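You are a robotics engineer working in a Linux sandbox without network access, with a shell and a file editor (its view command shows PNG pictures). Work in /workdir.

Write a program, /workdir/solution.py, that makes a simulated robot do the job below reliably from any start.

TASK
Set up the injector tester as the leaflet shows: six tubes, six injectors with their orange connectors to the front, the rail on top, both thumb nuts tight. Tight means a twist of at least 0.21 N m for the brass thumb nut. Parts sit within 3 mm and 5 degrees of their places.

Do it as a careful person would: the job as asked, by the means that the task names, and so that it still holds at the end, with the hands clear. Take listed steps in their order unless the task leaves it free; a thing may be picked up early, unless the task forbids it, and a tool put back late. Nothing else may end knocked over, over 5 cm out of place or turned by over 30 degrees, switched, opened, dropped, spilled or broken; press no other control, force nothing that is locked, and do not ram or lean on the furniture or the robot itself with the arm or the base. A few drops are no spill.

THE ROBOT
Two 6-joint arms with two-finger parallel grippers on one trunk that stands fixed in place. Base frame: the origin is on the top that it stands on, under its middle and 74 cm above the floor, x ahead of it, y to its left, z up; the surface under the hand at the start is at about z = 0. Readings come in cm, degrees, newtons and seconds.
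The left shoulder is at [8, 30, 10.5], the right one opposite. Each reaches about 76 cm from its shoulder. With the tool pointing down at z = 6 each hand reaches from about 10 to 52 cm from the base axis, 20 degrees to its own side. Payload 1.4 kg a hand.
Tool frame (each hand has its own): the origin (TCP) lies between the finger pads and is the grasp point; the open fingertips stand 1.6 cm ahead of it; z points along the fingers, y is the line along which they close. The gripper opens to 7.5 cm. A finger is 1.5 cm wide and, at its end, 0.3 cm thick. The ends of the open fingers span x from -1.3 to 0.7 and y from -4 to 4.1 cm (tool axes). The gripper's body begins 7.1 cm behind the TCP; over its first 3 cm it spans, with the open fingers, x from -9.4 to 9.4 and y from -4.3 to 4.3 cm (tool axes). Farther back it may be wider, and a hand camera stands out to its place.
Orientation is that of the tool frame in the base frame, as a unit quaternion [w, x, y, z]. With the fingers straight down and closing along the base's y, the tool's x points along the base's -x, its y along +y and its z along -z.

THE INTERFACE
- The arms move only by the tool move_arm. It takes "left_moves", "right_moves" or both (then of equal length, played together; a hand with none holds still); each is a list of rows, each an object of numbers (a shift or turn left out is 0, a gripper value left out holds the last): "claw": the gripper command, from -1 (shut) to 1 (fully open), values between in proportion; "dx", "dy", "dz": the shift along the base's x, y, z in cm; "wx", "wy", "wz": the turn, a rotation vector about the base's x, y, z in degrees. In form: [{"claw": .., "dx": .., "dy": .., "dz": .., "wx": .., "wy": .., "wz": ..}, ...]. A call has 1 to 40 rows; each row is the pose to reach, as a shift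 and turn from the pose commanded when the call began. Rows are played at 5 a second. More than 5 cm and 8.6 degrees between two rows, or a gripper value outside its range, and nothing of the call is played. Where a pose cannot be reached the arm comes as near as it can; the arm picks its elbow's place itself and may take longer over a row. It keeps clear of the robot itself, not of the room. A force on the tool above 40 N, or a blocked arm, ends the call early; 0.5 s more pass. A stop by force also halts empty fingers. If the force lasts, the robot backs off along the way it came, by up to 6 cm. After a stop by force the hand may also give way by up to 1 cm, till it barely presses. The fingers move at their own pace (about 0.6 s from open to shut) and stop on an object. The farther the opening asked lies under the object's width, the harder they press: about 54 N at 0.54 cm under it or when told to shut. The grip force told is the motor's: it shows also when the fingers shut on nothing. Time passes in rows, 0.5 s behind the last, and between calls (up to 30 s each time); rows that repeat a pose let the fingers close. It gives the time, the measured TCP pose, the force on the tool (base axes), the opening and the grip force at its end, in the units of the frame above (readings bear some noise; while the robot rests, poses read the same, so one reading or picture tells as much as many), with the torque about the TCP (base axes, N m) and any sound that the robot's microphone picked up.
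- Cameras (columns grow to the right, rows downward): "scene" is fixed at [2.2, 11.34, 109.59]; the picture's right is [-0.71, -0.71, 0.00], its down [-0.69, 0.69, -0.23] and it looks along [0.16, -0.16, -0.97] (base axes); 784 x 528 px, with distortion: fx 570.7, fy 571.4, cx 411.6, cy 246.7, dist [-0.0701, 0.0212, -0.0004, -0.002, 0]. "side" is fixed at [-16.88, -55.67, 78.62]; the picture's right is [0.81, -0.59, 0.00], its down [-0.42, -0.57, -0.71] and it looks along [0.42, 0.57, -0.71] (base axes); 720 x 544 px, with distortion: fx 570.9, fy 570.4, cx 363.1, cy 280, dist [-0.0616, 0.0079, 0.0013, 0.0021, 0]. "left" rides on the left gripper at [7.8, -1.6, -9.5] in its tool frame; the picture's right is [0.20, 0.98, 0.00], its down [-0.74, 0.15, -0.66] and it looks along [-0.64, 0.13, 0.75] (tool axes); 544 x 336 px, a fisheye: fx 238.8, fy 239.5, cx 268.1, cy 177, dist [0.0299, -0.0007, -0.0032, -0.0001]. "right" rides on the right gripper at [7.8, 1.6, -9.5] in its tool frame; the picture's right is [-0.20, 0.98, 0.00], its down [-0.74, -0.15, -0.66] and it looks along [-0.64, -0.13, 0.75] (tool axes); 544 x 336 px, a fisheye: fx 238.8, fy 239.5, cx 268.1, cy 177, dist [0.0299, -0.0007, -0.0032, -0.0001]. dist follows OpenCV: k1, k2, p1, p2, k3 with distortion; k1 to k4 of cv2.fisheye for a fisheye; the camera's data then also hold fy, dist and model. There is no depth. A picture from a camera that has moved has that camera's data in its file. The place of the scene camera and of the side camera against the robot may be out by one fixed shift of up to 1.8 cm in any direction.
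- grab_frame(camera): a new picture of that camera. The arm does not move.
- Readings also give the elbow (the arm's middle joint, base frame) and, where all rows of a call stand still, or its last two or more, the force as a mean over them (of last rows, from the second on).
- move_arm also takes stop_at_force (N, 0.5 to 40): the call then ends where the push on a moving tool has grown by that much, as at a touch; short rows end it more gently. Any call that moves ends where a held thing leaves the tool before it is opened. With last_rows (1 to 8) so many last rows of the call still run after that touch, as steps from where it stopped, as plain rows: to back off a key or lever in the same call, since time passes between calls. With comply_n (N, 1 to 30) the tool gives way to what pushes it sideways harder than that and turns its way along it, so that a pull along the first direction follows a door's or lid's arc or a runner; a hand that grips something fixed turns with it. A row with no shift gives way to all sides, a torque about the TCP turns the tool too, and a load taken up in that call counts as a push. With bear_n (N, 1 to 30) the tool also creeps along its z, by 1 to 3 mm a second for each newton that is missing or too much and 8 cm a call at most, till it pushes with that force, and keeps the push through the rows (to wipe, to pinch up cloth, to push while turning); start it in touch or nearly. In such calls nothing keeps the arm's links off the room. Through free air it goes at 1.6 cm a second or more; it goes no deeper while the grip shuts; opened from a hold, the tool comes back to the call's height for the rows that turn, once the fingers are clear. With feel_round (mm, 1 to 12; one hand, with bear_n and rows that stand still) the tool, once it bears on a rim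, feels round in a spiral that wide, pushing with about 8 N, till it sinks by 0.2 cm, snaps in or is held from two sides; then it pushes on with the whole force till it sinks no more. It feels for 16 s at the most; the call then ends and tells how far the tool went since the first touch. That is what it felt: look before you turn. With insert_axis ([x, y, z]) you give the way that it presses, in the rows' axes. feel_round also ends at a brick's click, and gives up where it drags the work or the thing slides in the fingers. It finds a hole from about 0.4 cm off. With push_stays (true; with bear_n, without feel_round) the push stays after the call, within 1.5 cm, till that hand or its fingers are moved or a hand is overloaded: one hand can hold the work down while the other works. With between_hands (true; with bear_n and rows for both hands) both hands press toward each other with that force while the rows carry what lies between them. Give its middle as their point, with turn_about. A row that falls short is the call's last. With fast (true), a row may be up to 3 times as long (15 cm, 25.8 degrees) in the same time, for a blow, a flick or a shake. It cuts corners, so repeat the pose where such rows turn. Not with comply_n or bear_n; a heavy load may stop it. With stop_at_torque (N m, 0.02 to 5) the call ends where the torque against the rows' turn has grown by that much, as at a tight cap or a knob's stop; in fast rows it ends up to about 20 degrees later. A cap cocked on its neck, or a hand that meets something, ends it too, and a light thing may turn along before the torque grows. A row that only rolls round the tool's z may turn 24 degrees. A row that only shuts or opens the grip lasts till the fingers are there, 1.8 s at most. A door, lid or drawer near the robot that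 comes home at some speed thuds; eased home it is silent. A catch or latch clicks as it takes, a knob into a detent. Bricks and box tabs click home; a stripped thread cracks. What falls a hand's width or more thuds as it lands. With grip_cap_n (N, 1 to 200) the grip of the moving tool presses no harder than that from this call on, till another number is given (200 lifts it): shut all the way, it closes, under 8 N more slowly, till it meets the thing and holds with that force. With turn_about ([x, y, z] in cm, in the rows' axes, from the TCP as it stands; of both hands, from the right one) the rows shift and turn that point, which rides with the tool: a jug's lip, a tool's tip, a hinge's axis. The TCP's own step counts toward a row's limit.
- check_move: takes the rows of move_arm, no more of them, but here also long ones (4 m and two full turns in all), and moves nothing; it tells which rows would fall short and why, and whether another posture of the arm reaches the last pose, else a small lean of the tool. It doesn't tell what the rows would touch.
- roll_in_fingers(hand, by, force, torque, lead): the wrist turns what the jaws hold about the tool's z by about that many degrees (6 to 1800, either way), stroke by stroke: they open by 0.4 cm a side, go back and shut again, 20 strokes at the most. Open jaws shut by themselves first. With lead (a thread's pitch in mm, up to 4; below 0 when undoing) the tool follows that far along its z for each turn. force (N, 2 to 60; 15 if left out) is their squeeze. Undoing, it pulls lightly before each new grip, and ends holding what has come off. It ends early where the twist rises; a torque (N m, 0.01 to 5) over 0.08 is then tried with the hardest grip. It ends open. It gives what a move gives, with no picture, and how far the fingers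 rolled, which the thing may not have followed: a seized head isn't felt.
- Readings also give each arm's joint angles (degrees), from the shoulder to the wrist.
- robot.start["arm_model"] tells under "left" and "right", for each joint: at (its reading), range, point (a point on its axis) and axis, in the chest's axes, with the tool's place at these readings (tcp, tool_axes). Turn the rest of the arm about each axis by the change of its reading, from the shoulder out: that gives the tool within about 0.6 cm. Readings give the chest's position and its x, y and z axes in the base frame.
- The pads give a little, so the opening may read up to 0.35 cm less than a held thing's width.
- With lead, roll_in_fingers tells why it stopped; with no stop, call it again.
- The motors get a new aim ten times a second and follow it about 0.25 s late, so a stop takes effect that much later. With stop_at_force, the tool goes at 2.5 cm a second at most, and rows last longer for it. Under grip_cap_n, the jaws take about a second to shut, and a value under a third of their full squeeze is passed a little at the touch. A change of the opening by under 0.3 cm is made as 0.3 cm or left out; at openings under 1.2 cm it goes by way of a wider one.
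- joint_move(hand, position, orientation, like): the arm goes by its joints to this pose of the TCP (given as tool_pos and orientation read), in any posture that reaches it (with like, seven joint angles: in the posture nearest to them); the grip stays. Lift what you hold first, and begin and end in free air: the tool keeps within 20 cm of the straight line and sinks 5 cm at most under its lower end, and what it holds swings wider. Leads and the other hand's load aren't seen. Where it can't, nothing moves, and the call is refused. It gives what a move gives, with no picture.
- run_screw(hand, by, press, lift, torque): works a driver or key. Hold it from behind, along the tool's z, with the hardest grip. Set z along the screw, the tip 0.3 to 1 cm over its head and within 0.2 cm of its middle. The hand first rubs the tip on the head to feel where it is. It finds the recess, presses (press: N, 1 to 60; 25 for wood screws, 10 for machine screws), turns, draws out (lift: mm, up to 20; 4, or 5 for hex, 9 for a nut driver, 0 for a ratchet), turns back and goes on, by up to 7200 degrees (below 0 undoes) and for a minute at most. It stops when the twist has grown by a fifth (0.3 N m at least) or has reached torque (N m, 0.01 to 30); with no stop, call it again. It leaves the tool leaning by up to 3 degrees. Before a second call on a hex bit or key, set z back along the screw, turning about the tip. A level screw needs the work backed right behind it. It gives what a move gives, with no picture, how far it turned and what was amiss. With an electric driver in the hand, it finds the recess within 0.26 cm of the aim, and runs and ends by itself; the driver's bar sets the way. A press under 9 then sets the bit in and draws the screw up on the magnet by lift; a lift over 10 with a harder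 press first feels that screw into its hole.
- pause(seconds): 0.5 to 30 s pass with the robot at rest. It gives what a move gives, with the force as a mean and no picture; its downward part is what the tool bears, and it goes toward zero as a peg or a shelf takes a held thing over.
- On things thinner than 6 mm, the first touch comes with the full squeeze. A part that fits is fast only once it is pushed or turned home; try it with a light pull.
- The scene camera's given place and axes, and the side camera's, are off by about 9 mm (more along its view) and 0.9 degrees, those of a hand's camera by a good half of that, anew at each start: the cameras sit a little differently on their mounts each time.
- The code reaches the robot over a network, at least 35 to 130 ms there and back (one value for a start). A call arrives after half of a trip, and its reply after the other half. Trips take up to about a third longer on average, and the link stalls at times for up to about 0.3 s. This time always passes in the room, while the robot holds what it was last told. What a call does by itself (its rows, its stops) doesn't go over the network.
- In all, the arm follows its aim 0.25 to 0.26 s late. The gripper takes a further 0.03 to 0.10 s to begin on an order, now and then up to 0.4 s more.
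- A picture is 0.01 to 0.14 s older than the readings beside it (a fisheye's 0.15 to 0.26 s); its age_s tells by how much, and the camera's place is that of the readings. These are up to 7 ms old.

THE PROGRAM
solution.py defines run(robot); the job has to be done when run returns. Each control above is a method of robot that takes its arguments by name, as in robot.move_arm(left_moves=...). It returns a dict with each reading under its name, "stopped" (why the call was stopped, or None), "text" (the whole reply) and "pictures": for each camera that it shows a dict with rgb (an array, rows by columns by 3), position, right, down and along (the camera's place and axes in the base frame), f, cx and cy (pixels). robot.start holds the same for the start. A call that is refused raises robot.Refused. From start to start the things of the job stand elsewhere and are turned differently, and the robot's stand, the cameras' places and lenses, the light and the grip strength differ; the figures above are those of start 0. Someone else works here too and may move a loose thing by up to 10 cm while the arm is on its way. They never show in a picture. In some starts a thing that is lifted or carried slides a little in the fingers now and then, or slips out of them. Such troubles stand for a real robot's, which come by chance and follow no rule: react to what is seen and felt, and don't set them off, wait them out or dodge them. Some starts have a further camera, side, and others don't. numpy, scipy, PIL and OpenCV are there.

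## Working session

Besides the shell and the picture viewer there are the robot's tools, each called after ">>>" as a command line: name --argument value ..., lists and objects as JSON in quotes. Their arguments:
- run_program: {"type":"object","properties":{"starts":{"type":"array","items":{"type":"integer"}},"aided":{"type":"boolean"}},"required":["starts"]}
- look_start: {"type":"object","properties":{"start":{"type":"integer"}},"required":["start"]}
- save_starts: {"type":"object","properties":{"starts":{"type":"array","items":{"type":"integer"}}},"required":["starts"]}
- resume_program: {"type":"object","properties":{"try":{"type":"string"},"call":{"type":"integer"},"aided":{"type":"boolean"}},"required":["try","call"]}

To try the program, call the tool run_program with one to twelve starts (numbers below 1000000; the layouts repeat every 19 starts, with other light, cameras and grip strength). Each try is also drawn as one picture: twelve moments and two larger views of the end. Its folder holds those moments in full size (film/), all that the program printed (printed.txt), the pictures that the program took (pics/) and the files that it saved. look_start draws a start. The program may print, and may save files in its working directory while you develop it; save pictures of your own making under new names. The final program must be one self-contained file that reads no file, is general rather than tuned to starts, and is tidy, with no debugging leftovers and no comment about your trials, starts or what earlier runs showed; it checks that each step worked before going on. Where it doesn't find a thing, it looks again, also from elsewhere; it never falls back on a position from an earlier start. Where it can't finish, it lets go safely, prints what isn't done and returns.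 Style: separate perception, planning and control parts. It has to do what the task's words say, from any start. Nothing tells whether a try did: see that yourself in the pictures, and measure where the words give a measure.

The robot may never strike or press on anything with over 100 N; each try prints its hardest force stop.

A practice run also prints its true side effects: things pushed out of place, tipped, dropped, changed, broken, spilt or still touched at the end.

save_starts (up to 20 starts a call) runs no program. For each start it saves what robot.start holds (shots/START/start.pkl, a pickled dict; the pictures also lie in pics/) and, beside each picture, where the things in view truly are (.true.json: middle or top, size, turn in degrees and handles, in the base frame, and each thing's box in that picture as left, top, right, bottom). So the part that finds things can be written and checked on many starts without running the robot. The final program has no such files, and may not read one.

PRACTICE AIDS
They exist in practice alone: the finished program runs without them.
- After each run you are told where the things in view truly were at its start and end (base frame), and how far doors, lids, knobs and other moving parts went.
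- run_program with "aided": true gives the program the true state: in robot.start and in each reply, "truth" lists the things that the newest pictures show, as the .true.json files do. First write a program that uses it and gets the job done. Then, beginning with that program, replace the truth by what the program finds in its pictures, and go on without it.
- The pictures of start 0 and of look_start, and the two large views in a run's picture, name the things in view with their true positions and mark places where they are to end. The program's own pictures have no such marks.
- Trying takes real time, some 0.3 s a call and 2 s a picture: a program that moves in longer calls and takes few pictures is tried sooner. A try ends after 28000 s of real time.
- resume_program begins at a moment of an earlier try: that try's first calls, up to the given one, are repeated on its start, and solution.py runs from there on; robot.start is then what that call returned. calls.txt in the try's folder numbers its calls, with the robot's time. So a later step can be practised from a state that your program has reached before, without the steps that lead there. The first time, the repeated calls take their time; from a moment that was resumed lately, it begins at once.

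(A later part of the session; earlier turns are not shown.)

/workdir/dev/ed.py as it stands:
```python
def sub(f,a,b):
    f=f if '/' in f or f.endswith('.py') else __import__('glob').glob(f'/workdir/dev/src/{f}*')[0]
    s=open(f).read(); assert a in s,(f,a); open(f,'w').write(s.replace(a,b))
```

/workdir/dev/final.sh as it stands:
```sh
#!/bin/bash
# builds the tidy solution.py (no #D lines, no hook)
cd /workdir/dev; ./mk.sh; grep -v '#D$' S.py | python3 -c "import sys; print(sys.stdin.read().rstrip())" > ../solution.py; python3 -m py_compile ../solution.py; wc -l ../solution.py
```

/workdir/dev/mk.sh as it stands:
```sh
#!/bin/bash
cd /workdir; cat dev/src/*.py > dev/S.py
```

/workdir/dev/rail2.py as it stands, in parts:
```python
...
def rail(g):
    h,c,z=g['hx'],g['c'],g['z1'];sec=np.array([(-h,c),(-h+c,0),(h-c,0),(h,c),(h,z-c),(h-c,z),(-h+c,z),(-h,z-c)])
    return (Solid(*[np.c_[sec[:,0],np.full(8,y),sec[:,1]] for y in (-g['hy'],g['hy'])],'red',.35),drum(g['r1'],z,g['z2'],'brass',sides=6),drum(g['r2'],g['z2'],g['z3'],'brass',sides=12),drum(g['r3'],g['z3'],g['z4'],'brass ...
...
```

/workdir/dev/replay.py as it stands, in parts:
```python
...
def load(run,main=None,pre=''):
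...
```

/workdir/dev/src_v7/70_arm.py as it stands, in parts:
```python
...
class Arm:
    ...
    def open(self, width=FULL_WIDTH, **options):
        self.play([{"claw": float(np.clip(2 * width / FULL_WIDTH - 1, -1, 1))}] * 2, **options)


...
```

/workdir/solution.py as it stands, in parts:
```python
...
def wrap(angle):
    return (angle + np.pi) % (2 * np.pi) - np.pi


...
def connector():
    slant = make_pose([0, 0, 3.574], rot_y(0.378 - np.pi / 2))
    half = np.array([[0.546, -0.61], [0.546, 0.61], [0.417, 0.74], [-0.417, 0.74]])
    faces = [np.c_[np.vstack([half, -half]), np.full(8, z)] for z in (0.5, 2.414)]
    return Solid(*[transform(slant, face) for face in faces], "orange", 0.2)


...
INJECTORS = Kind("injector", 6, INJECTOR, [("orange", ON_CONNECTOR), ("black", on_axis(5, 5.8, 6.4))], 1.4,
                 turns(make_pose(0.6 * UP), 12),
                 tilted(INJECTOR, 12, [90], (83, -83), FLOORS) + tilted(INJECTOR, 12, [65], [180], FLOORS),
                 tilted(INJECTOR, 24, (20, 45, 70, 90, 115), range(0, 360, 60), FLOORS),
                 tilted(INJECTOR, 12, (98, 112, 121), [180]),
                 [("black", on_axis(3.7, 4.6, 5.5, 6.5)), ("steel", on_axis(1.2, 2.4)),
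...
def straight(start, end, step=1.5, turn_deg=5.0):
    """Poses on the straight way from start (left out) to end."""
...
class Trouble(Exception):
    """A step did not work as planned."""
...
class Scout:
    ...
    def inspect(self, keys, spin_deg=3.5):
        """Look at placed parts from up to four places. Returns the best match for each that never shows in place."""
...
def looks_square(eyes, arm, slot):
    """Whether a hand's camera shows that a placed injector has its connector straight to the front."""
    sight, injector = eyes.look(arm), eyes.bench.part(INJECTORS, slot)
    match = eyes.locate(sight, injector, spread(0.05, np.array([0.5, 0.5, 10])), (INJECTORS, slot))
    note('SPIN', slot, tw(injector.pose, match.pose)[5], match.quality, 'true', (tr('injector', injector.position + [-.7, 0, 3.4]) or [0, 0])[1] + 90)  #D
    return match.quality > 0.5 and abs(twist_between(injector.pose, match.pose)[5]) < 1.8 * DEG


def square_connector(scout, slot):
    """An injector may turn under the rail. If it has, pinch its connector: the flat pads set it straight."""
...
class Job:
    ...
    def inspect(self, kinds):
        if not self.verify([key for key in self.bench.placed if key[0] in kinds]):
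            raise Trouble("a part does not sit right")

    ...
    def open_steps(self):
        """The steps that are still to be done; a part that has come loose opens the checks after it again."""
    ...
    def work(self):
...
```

```bash
cd /workdir; sed -n 55,211p dev/src/75_eyes.py
```

```text
    def survey(self, upset, kinds=KINDS):
        """Bring the loose things up to date from the scene picture."""
        view, screens = self.scene()
        self.bench.take_in(view, screens, kinds, upset, 0.3)
        note('survey', [(t.kind.name[:3], t.trust, *pz(t.pose)[[0, 1, 4]].round().astype(int).tolist()) for t in self.bench.things])  #D
        overlay('survey', view.picture, self.bench.obstacles(), screens, 1.5)  #D

    def find_mount(self, arm):
        """Find how the camera sits on the hand from the outline of the fingers."""
        design = camera_mount(arm.hand)
        picture = self.rig.picture(arm.hand)
        picture.pose = design
        match = fit_outline(picture, arm.bodies(np.eye(4)), [], design, spread(np.array([0.3, 0.3, 0.55]), 0.35))
        arm.mount = design @ inverse(match.pose) @ design
        note('mount', match.quality, tw(design, arm.mount))  #D
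        return match.quality > 0.7

    def look(self, arm, strained=False):
        """Take a hand's picture, and trim the tool's pose where it shows the stand.

        The calibration learns from it too, unless the arm is strained by a touch or by the rail's weight.
        """
        arm.trim = np.eye(4)
        calibration, tool = self.rig.calibration, arm.tool
        strained = strained or (arm.load is not None and arm.load.kind is RAILS)
        picture = self.rig.picture(arm.hand, tool @ arm.mount)
        others = self.hide_arms(picture, [self.rig.other(arm)])
        landmarks, keys = self.bench.landmarks()
        screens = others + arm.bodies(tool) + self.bench.bodies(*keys)
        cov = calibration.uncertainty(arm.hand, arm.joints) + strained * spread(0.12, 0.4)
        for scale in (1, 4):
            match = fit_outline(picture, landmarks, screens, tool, scale * cov)
            if match.count < 80:
                break
            note('look', arm.hand, match.count, match.quality, tw(tool, tool @ inverse(match.pose) @ tool))  #D
            if match.quality > 0.5:
                in_stand = inverse(calibration.stand) @ tool @ inverse(match.pose) @ tool
                if not strained:
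                    calibration.add(arm.hand, arm.joints, in_stand, match.information)
                arm.trim = inverse(arm.tool) @ calibration.stand @ in_stand
                cov = match.cov
                break
        picture.pose = arm.tool @ arm.mount
        return Sight(picture, others + arm.bodies(arm.tool), arm.tool, cov)

    def preview(self, arm, tool):
        """A stand-in for the picture that a hand would take at a tool pose."""
        if arm.hand not in self.lenses:
            self.lenses[arm.hand] = self.rig.picture(arm.hand)
        picture = self.lenses[arm.hand]
        picture.pose, picture.open[:] = tool @ arm.mount, 1
        self.hide_arms(picture, [self.rig.other(arm)])
        return picture

    def look_around(self, sight, point, kinds, reach=15):
        """Bring the things near a point up to date from a hand's picture."""
        self.bench.take_in(TopView(sight.picture, point[:2] - reach, point[:2] + reach), sight.screens, kinds, PROPPED)
        note('around', point, [(t.kind.name[:3], t.trust, *pz(t.pose).round(1).tolist()) for t in self.bench.things if t.kind in kinds])  #D
        overlay('around', sight.picture, self.bench.obstacles(), sight.screens)  #D

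    def locate(self, sight, body, cov, *without):
        """Fit one body in a sight; without names it among the bench's things."""
        return fit_body(sight.picture, body.shape, body.pose, cov + sight.doubt(body.pose),
                        sight.screens + self.bench.obstacles(*without))

    def see_again(self, sight, thing, shift, lenience=0.0):
        """Look for a loose thing within about shift of its pose, and bring that up to date if it is there."""
        kind, upright = thing.kind, tilt_of(thing.pose) < 0.1
        expected = Body(thing.shape, make_pose(thing.position, rot_z(yaw_of(thing.pose))) if upright else thing.pose)
        turn = 120 * shift / kind.size
        spin = 0.01 if kind in (TUBES, NUTS) else turn
        yaw = spin if abs(thing.pose[2, 2]) > 0.99 else turn
        covs = [on_bench(expected.pose, scale * shift, scale * yaw, 0.1 + 0.1 * scale * shift) for scale in (0.6, 1.6)]
        match = best_match(self.locate(sight, expected, cov, thing) for cov in covs)
        if kind.rests[PROPPED] and not upright:
            free = self.locate(sight, expected, spread(shift, 0.7 * np.array([turn, turn, spin])), thing)
            match = free if free.quality > match.quality + 0.04 else match
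        note('  see', thing.kind.name, thing.trust, match.quality, match.count, match.share, tw(thing.pose, match.pose))  #D
        if is_seen(kind, match, lenience):
            thing.pose = match.pose
        return match

    def examine(self, sights, thing):
        """Find the way of resting that suits all of some near sights of a thing best. Returns whether it is there."""
        kind, middle, poses = thing.kind, thing.middle, []
        for sight in sights:
            view = TopView(sight.picture, middle[:2] - kind.size - 3, middle[:2] + kind.size + 3)
            poses += [match.pose for match in self.bench.matches(view, sight.screens, kind, PROPPED, near=middle)]
            poses.append(self.see_again(sight, thing, 0.7).pose)
            if kind is TUBES:
                thing.pose = thing.pose @ END_FOR_END
                poses.append(self.see_again(sight, thing, 0.7).pose)
        fits = [[self.locate(sight, Body(kind.shape, pose), on_bench(pose, 0.15, 3, 0.07, 0.5), thing)
                 for sight in sights] for pose in poses]
        merits = [np.mean([match.quality for match in matches]) - RARITY[kind.upset(pose)]
                  for pose, matches in zip(poses, fits)]
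        thing.pose, matches = poses[np.argmax(merits)], fits[np.argmax(merits)]
        note('examine', kind.name, np.array(merits), [round(tilt_of(p) / DEG) for p in poses], pz(thing.pose), tr(kind.name, thing.surface.mean(0)))  #D
        return any(is_seen(kind, match) for match in matches) and all(
            match.quality > 0.45 or match.share < 0.5 for match in matches)

    def measure_load(self, arm, sight):
        """Find how the part sits in the fingers, where it may have slid. Returns whether it was seen there."""
        load, tool = arm.load, arm.tool
        load.pose = between_pads(load.pose)
        gripper, part = arm.bodies(tool)
        spin = np.r_[0, 0, 0, load.pose[:3, 2]] * (DEG if load.kind in (INJECTORS, RAILS) else 0)
        best, seen = None, False
        for shift, pitch, turn, least in ((0.08, 0.7, 2, 0.3), (0.35, 4, 5, 0.42), (0.7, 12, 12, 0.5)):
            cov = spread(np.array([shift, 0.03, shift]), np.array([load.grip.rock, pitch, load.grip.rock]))
            match = fit_outline(sight.picture, [part], [gripper] + self.bench.obstacles(), tool,
                                cov + np.outer(spin, spin) * turn**2)
            note('  load', shift, match.quality, match.count, tw(tool, match.pose))  #D
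            if best is None or match.quality > best.quality + 0.04:
                best, seen = match, match.quality > least
            elif best.quality > 0.7:
                break
        if seen:
            load.pose, load.cov = inverse(tool) @ best.pose @ load.pose, best.cov
        overlay('load', sight.picture, [*arm.bodies(tool), *self.bench.obstacles()])  #D
        return seen

    def watch_load(self, arm, sight):
        """After measure_load, correct the part's pose by where the other hand's camera sees it."""
        view = self.look(self.rig.other(arm))
        in_hand = 4 * arm.load.cov + spread(0.06, 0.3)
        both = sight.cov + in_hand + view.doubt(arm.tool)
        screens = [body for body in view.screens if body.shape is not arm.load.shape] + self.bench.obstacles()
        match = best_match(fit_outline(view.picture, arm.bodies(arm.tool)[1:], screens, arm.tool, scale * both)
                           for scale in (0.3, 1, 3))
        note('watch', match.quality, match.count, tw(arm.tool, match.pose))  #D
        if match.quality > 0.66:
            pull = np.linalg.solve(both, twist_between(arm.tool, match.pose))
            arm.trim = arm.trim @ from_twist(sight.cov @ pull)
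            arm.load.pose = from_twist(in_hand @ pull) @ arm.load.pose
        overlay('watch', view.picture, [*arm.bodies(arm.tool), *self.bench.obstacles()])  #D

    def check_part(self, sight, kind, slot, spin_deg, least=0.55):
        """Look for a part at its seat. Returns the match, and whether it shows the part in place."""
        expected = self.bench.part(kind, slot)
        turn = 4 if kind is INJECTORS else 0.01
        tilt = min(0.7, 7 / kind.size)
        snug = spread(0.07, np.array([tilt, 0.7, turn]))
        doubts = [(expected, spread(np.array([0.2, 0.2, 0.6]), np.array([4 * tilt, 3, 3 * turn])))]
        if kind is TUBES:
            doubts.append((Body(TUBE, expected.pose @ END_FOR_END), snug))
        match = self.locate(sight, expected, snug, (kind, slot))
        other = best_match(self.locate(sight, body, cov, (kind, slot)) for body, cov in doubts)
        if other.quality > match.quality + 0.08:
            match = other
        miss = twist_between(expected.pose, match.pose)
        note('check', kind.name, slot, match.quality, match.count, match.share, 'LOOSE' if match is other else '', tw(expected.pose, match.pose), tr(kind.name, transform(match.pose, kind.middle)))  #D
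        return match, bool(match.quality > least and match.share > 0.3 and abs(miss[5]) < spin_deg * DEG
                           and np.linalg.norm(miss[:3]) < 0.27 and np.linalg.norm(miss[3:5]) < 3.5 * DEG)
```

```bash
cd /workdir; python3 - <<'E'
import pickle,cv2,numpy as np
L=pickle.load(open('runs/027_start112/log.pkl','rb'))
for c in (442,443,444,445,446,447,493,494,495,496,497,500,503,504):
    n,kw,r,_=L[c];h='right' if c<480 else 'left'
    print(c,n,r.get(h+'_tool_pos'),r.get(h+'_gripper_width'),r.get(h+'_wrist_force'),[(t['centre'],t['yaw'],t['tilt']) for t in r.get('truth') or [] if 'rail' in t['name']])
a=[cv2.resize(cv2.imread(f'runs/027_start112/o0{c}_load.jpg'),None,fx=.6,fy=.6,interpolation=cv2.INTER_AREA) for c in (446,495)]
cv2.imwrite('v/a.png',np.hstack(a))
E
```

```text
442 move_arm [40.35, -5.35, 1.96] 4.55 [1.5, 0.1, -0.1] [([40.3, -4.7, 2.1], -93.0, 0)]
443 grab_frame None None None [([40.3, -4.7, 2.1], -93.0, 0)]
444 move_arm [40.41, -5.42, 1.94] 2.6 [-1.4, 0.2, 1.3] [([40.2, -4.7, 2.1], -93.0, 0)]
445 move_arm [40.16, -5.45, 4.27] 2.53 [3.8, 0.2, -0.5] [([40.0, -5.0, 2.1], -93.0, 0)]
446 grab_frame None None None [([40.0, -5.0, 2.1], -93.0, 0)]
447 move_arm [40.2, -5.32, 7.38] 2.53 [-0.3, -0.7, -2.9] [([40.1, -5.0, 5.2], -93.0, 1)]
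493 move_arm [40.79, -4.64, 4.56] 1.3 [2.9, -0.7, 4.6] [([40.2, -4.6, 2.1], -93.0, 0)]
494 move_arm [40.75, -4.08, 6.1] 1.3 [0.0, -0.2, -6.2] [([40.2, -4.0, 3.4], -93.0, 2)]
495 grab_frame None None None [([40.2, -4.0, 3.4], -93.0, 2)]
496 move_arm [40.94, -4.57, 7.72] 1.3 [2.9, -1.0, -3.2] [([40.5, -4.4, 5.1], -93.0, 1)]
497 grab_frame None None None [([40.5, -4.4, 5.1], -93.0, 1)]
500 move_arm [40.97, -4.54, 5.59] 1.3 [-0.2, 0.1, -2.6] [([40.4, -4.4, 3.0], -93.0, 1)]
503 move_arm [41.04, -4.74, 4.64] 1.3 [2.9, -0.8, 0.6] [([40.6, -4.6, 2.1], -94.0, 0)]
504 move_arm [40.97, -5.1, 4.94] 2.79 [2.0, -0.3, 0.7] [([40.6, -4.6, 2.1], -94.0, 0)]
```

View /workdir/v/a.png

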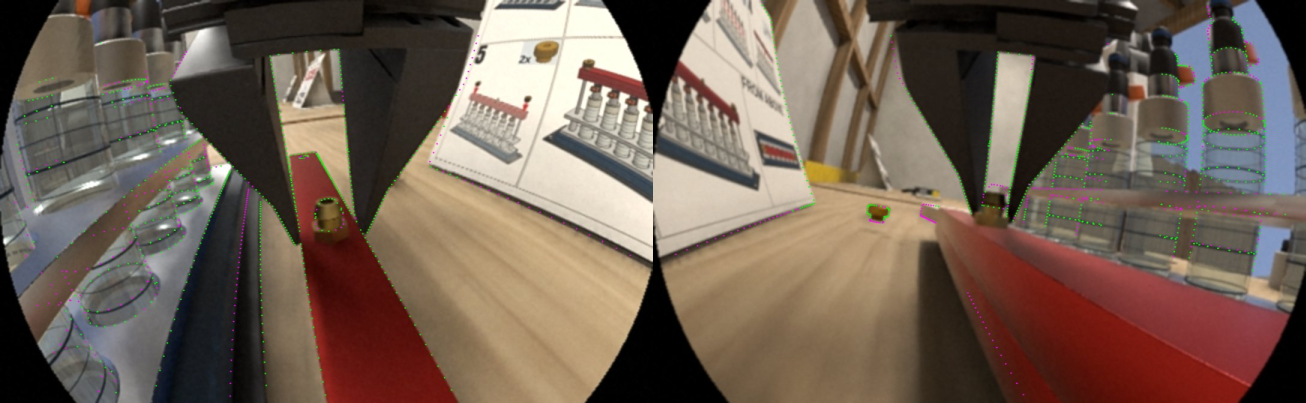

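```bash
cd /workdir; ls runs/027_start102/film | head -20 | tr '\n' ' '; python3 - <<'E'
import pickle,cv2,numpy as np,glob
o=[]
for s in (102,103):
    L=pickle.load(open(f'runs/027_start{s}/log.pkl','rb'))
    c=int(sorted(glob.glob(f'runs/027_start{s}/o*_inspect.jpg'))[-1][-16:-12])
    o.append(cv2.imdecode(L[c][2]['pictures'][L[c][1]['camera']]['rgb'],1)[::-1,::-1,::-1])
cv2.imwrite('v/a.png',cv2.resize(np.hstack(o),None,fx=1.3,fy=1.3,interpolation=cv2.INTER_CUBIC))
E
```

```text
00_0s.png 01_63s.png 02_114s.png 03_199s.png 04_283s.png 05_449s.png 06_629s.png 07_932s.png 08_1090s.png 09_1341s.png 10_1573s.png 11_1867s.png 
```

View /workdir/v/a.png

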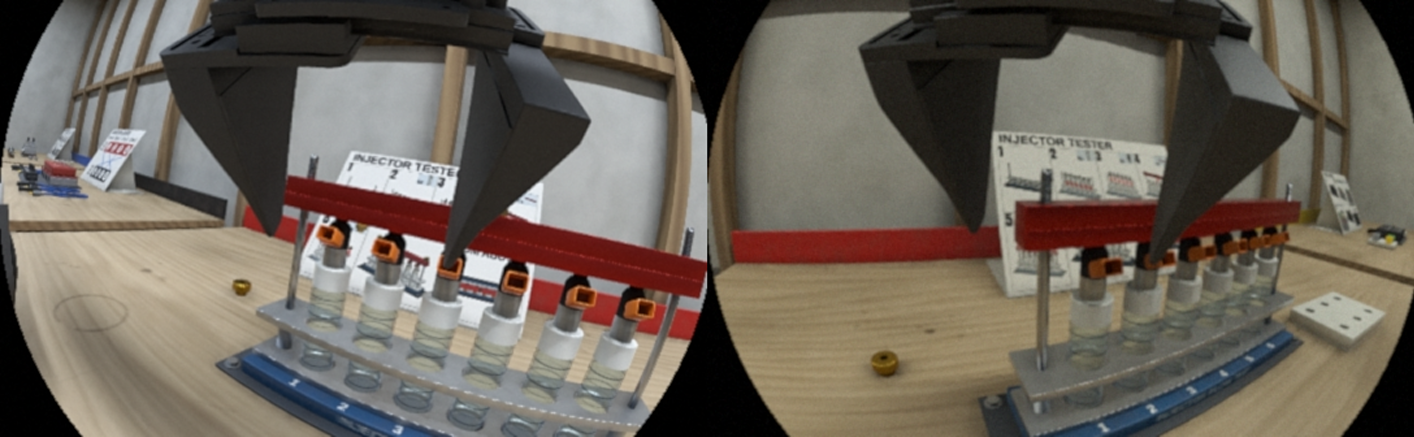

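```bash
cd /workdir/dev; python3 - <<'E'
from ed import sub
sub('87','''    """An injector may turn under the rail. If it has, pinch its connector: the flat pads set it straight."""''','''    """An injector may turn under the rail. If it has, pinch its connector: the flat pads set it straight.

    Returns whether it is straight; it can only be looked at if no hand reaches it.
    """''')
sub('87','''        if scout.inspect([(INJECTORS, slot)]):
            print(f"Not done: injector {slot + 1} seems turned, and no hand reaches its connector.")
        return
''','''        return not scout.inspect([(INJECTORS, slot)])
''')
sub('87','''        if looks_square(scout.eyes, arm, slot):
            return
''','''        if looks_square(scout.eyes, arm, slot):
            return True
''')
sub('87','''        raise Trouble("a connector does not come square")
''','''        raise Trouble("a connector does not come square")
    return True
''')
sub('90','''*[(square_connector, self.scout, slot) for slot''','''*[(self.square, slot) for slot''')
sub('90','''        self.done = set()
''','''        self.done, self.turned = set(), {}
''')
sub('90','''    def take_stock(self):''','''    def square(self, slot):
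        self.turned[slot] = not square_connector(self.scout, slot)

    def take_stock(self):''')
sub('90','''    def work(self):
''','''    def work(self):
        """Carry out the open steps. Whatever goes wrong in one, stock is taken and it is tried again."""
''')
sub('90','''except (Trouble, ArithmeticError, LookupError, ValueError) as new_trouble:''','''except Exception as new_trouble:''')
sub('90','''        if self.open_steps():
            print(f"Not done: the connectors and the thumb nuts have not passed their last check ({trouble}).")
        else:
''','''        if self.open_steps():
            print(f"Not done: the connectors and the thumb nuts have not passed their last check ({trouble}).")
        elif turned := [slot + 1 for slot in self.turned if self.turned[slot]]:
            print(f"Not done: injectors {turned} seem turned, and no hand reaches their connectors.")
        else:
''')
E
./final.sh; cd ..; awk 'length>120{print FILENAME": "FNR}' solution.py; grep -n "note(\|overlay(\|keep(\|restore(\|#D\|_tb\|open(\"\|pickle" solution.py; sed -n 1,40p solution.py; grep -n "#" solution.py | grep -v "=====" | cut -c1-150
```

```text
2689 ../solution.py
"""Sets up the injector tester: six tubes, six injectors, the rail and two thumb nuts.

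The file has four parts:
  geometry    rigid poses, the arms' kinematics and the shapes of the things
  perception  finding things in pictures, and calibrating the arms against the stand
  planning    choice of arm, grasp and free paths
  control     moving the arms, and the steps of the job with their checks

Lengths are in cm, forces in N, and angles in radians unless a name says otherwise.
A pose is a 4 x 4 matrix; a twist is a shift and a rotation vector in a pose's own axes.
"""
import collections
import contextlib
import functools
import itertools

import cv2
import numpy as np
from scipy.linalg import block_diag
from scipy.spatial.distance import cdist
from scipy.spatial.transform import Rotation

DEG = np.pi / 180
HANDS = ("left", "right")
SIDE = {"left": 1, "right": -1}
UP = np.array([0.0, 0.0, 1.0])


# ======================================================================================
# Geometry: poses
# ======================================================================================

def rot_x(a):
    c, s = np.cos(a), np.sin(a)
    return np.array([[1, 0, 0], [0, c, -s], [0, s, c]])


def rot_y(a):
    c, s = np.cos(a), np.sin(a)
    return np.array([[c, 0, s], [0, 1, 0], [-s, 0, c]])
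30:# Geometry: poses
106:# Geometry: kinematics
177:# Geometry: shapes
180:# Seen at less than this sine, a face of this paint mirrors its surroundings and shows no outline.
372:# The mast and the arms' feet, with the room that the robot keeps round them.
390:# The stand's frame lies under its middle on the bench; x points to its back, y along it to the left.
403:# A part's frame lies in the middle of its foot, and is turned like the stand's once it is in place.
429:# Perception: pictures
540:# Perception: fitting shapes to their outlines in a picture
543:# The bench's ledge is red and the leaflet white too, so against these any edge counts a little.
702:# Perception: calibration of the arms against the stand
810:# Perception: searching the whole bench
981:# Perception: what is known about the bench
987:# The least quality of a match for a thing that is found in a top view, and for one that is seen again from near.
1127:# Planning: free space and paths
1283:# Planning: viewpoints and grasps
1427:# Tool poses in an injector's frame with the fingertips beside its connector. The flatter ones get farther
1428:# under the rail.
1447:# Planning: transfers of parts
1450:# How far above its seat a part begins to enter it, and how much higher it is lined up.
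1614:# Control: the arms
1789:# Control: taking pictures and keeping the bench up to date
1987:# Control: going about and looking
2115:                    # Faint matches count if they keep agreeing and no better one shows the part elsewhere.
2126:# Control: carrying parts
2304:# Control: turning the nuts
2442:# Control: squaring the connectors
2485:# Control: the job
2488:# The outer places come first, while there is room for the hand beside them.
2506:        # One nut that is tightened alone levers the rail up, so both are run down first and tightened by turns.
```

```bash
cd /workdir; cat > dev/lint.py <<'E'
import ast,re,builtins,collections,symtable
src=open('/workdir/solution.py').read();t=ast.parse(src)
cnt=collections.Counter(re.findall(r'[A-Za-z_]\w*',src))
for n in ast.walk(t):
    if isinstance(n,(ast.FunctionDef,ast.ClassDef)) and cnt[n.name]<2 and not n.name.startswith('__'): print('unused def',n.name)
    if isinstance(n,ast.Attribute) and isinstance(n.ctx,ast.Store) and not any(isinstance(m,ast.Attribute) and m.attr==n.attr and isinstance(m.ctx,ast.Load) for m in ast.walk(t)): print('unused attr',n.attr)
    if isinstance(n,ast.FunctionDef):
        st={m.id for m in ast.walk(n) if isinstance(m,ast.Name) and isinstance(m.ctx,ast.Store)}|{a.arg for a in n.args.args}
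        ld={m.id for m in ast.walk(n) if isinstance(m,ast.Name) and isinstance(m.ctx,ast.Load)}
        if st-ld-{'_','self'}: print('unused local',n.name,st-ld-{'_','self'})
top=symtable.symtable(src,'s','exec');G={s.get_name() for s in top.get_symbols() if s.is_assigned() or s.is_imported() or s.is_namespace()}
for g in G:
    if cnt[g]<2 and g!='run': print('unused global',g)
def walk(tb):
    for s in tb.get_symbols():
        if s.is_global() and s.get_name() not in G and not hasattr(builtins,s.get_name()): print('undefined',s.get_name(),tb.get_name())
    for c in tb.get_children(): walk(c)
walk(top)
E
python3 dev/lint.py
```

```text
unused def wrap
unused attr owners
unused global wrap
```

```bash
cd /workdir/dev; grep -n -A3 "def wrap" src/*.py; grep -n "owner" src/*.py; sed -n 8,50p src/40_fit.py; grep -l "wrap(\|owners" *.py | tr '\n' ' '
```

```text
src/00_head.py:88:def wrap(angle):
src/00_head.py-89-    return (angle + np.pi) % (2 * np.pi) - np.pi
src/00_head.py-90-
src/00_head.py-91-
src/40_fit.py:20:        chunks, paints, owners = [np.zeros((0, 9))], [], []
src/40_fit.py:37:                owners += [index] * keep.sum()
src/40_fit.py:38:        table, paints, owners = np.vstack(chunks), np.array(paints, str), np.array(owners, int)
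src/40_fit.py:41:            tested = keep & (owners != index)
src/40_fit.py:45:        self.picture, self.paints, self.owners, self.points = picture, paints[keep], owners[keep], points

def dip(inner, middle, outer):
    """By what share the middle colours are darker than those on both sides."""
    inner, middle, outer = inner.sum(-1), middle.sum(-1), outer.sum(-1)
    return np.maximum(0, 1 - middle / ((inner + outer) / 2 - np.abs(inner - outer) / 4 + 0.02))


class Outline:
    """The visible outline of some bodies in a picture, and how it moves with a frame that carries them."""

    def __init__(self, picture, bodies, screens, frame):
        eye = picture.pose[:3, 3]
        chunks, paints, owners = [np.zeros((0, 9))], [], []
        for index, body in enumerate(bodies):
            local_eye = transform(inverse(body.pose), eye)
            for piece in body.shape:
                if piece.paint is None:
                    continue
                points, tangents, outward = piece.outline(local_eye)
                keep = np.ones(len(points), bool)
                before = points + (0.06 if isinstance(piece, Solid) else 1.0) * unit(local_eye - points)
                beyond = local_eye + 3 * (points + 0.05 * outward - local_eye)
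                for solid in body.solids:
                    if solid is not piece and solid.paint != "glass" and keep.any():
                        tested = beyond if solid.paint == piece.paint else before
                        keep[keep] = ~solid.hides(local_eye, tested[keep], -0.01)
                turn = body.pose[:3, :3].T
                chunks.append(np.c_[transform(body.pose, points), tangents @ turn, outward @ turn][keep])
                paints += [piece.paint] * keep.sum()
                owners += [index] * keep.sum()
        table, paints, owners = np.vstack(chunks), np.array(paints, str), np.array(owners, int)
        keep = picture.shows(picture.pixels(table[:, :3]))
        for index, body in enumerate(list(bodies) + list(screens)):
            tested = keep & (owners != index)
            keep[tested] = ~body.hides(eye, table[tested, :3] + 0.3 * unit(eye - table[tested, :3]))
        self.share = keep.sum() / max(1, len(keep))
        points, tangents, outward = table[keep, :3], table[keep, 3:6], table[keep, 6:]
        self.picture, self.paints, self.owners, self.points = picture, paints[keep], owners[keep], points
        self.pixels = picture.pixels(points)
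        slopes = np.stack([picture.pixels(points + 1e-3 * axis) - self.pixels for axis in np.eye(3)], -1) / 1e-3
        normals = unit(np.einsum("nij,nj->ni", slopes, tangents))[:, ::-1] * [1, -1]
        self.normals = normals * np.sign(np.einsum("ni,nij,nj->n", normals, slopes, outward))[:, None]
        slopes = slopes @ frame[:3, :3]
R.py S.py 
```

```bash
cd /workdir/dev; python3 - <<'E'
from ed import sub
sub('00','''def wrap(angle):
    return (angle + np.pi) % (2 * np.pi) - np.pi


''','')
sub('40','''self.picture, self.paints, self.owners, self.points = picture, paints[keep], owners[keep], points''','''self.picture, self.paints, self.points = picture, paints[keep], points''')
E
./final.sh; python3 lint.py; cp -r src src_v8; cp ../solution.py final_v8.py
```

```text
2685 ../solution.py
```

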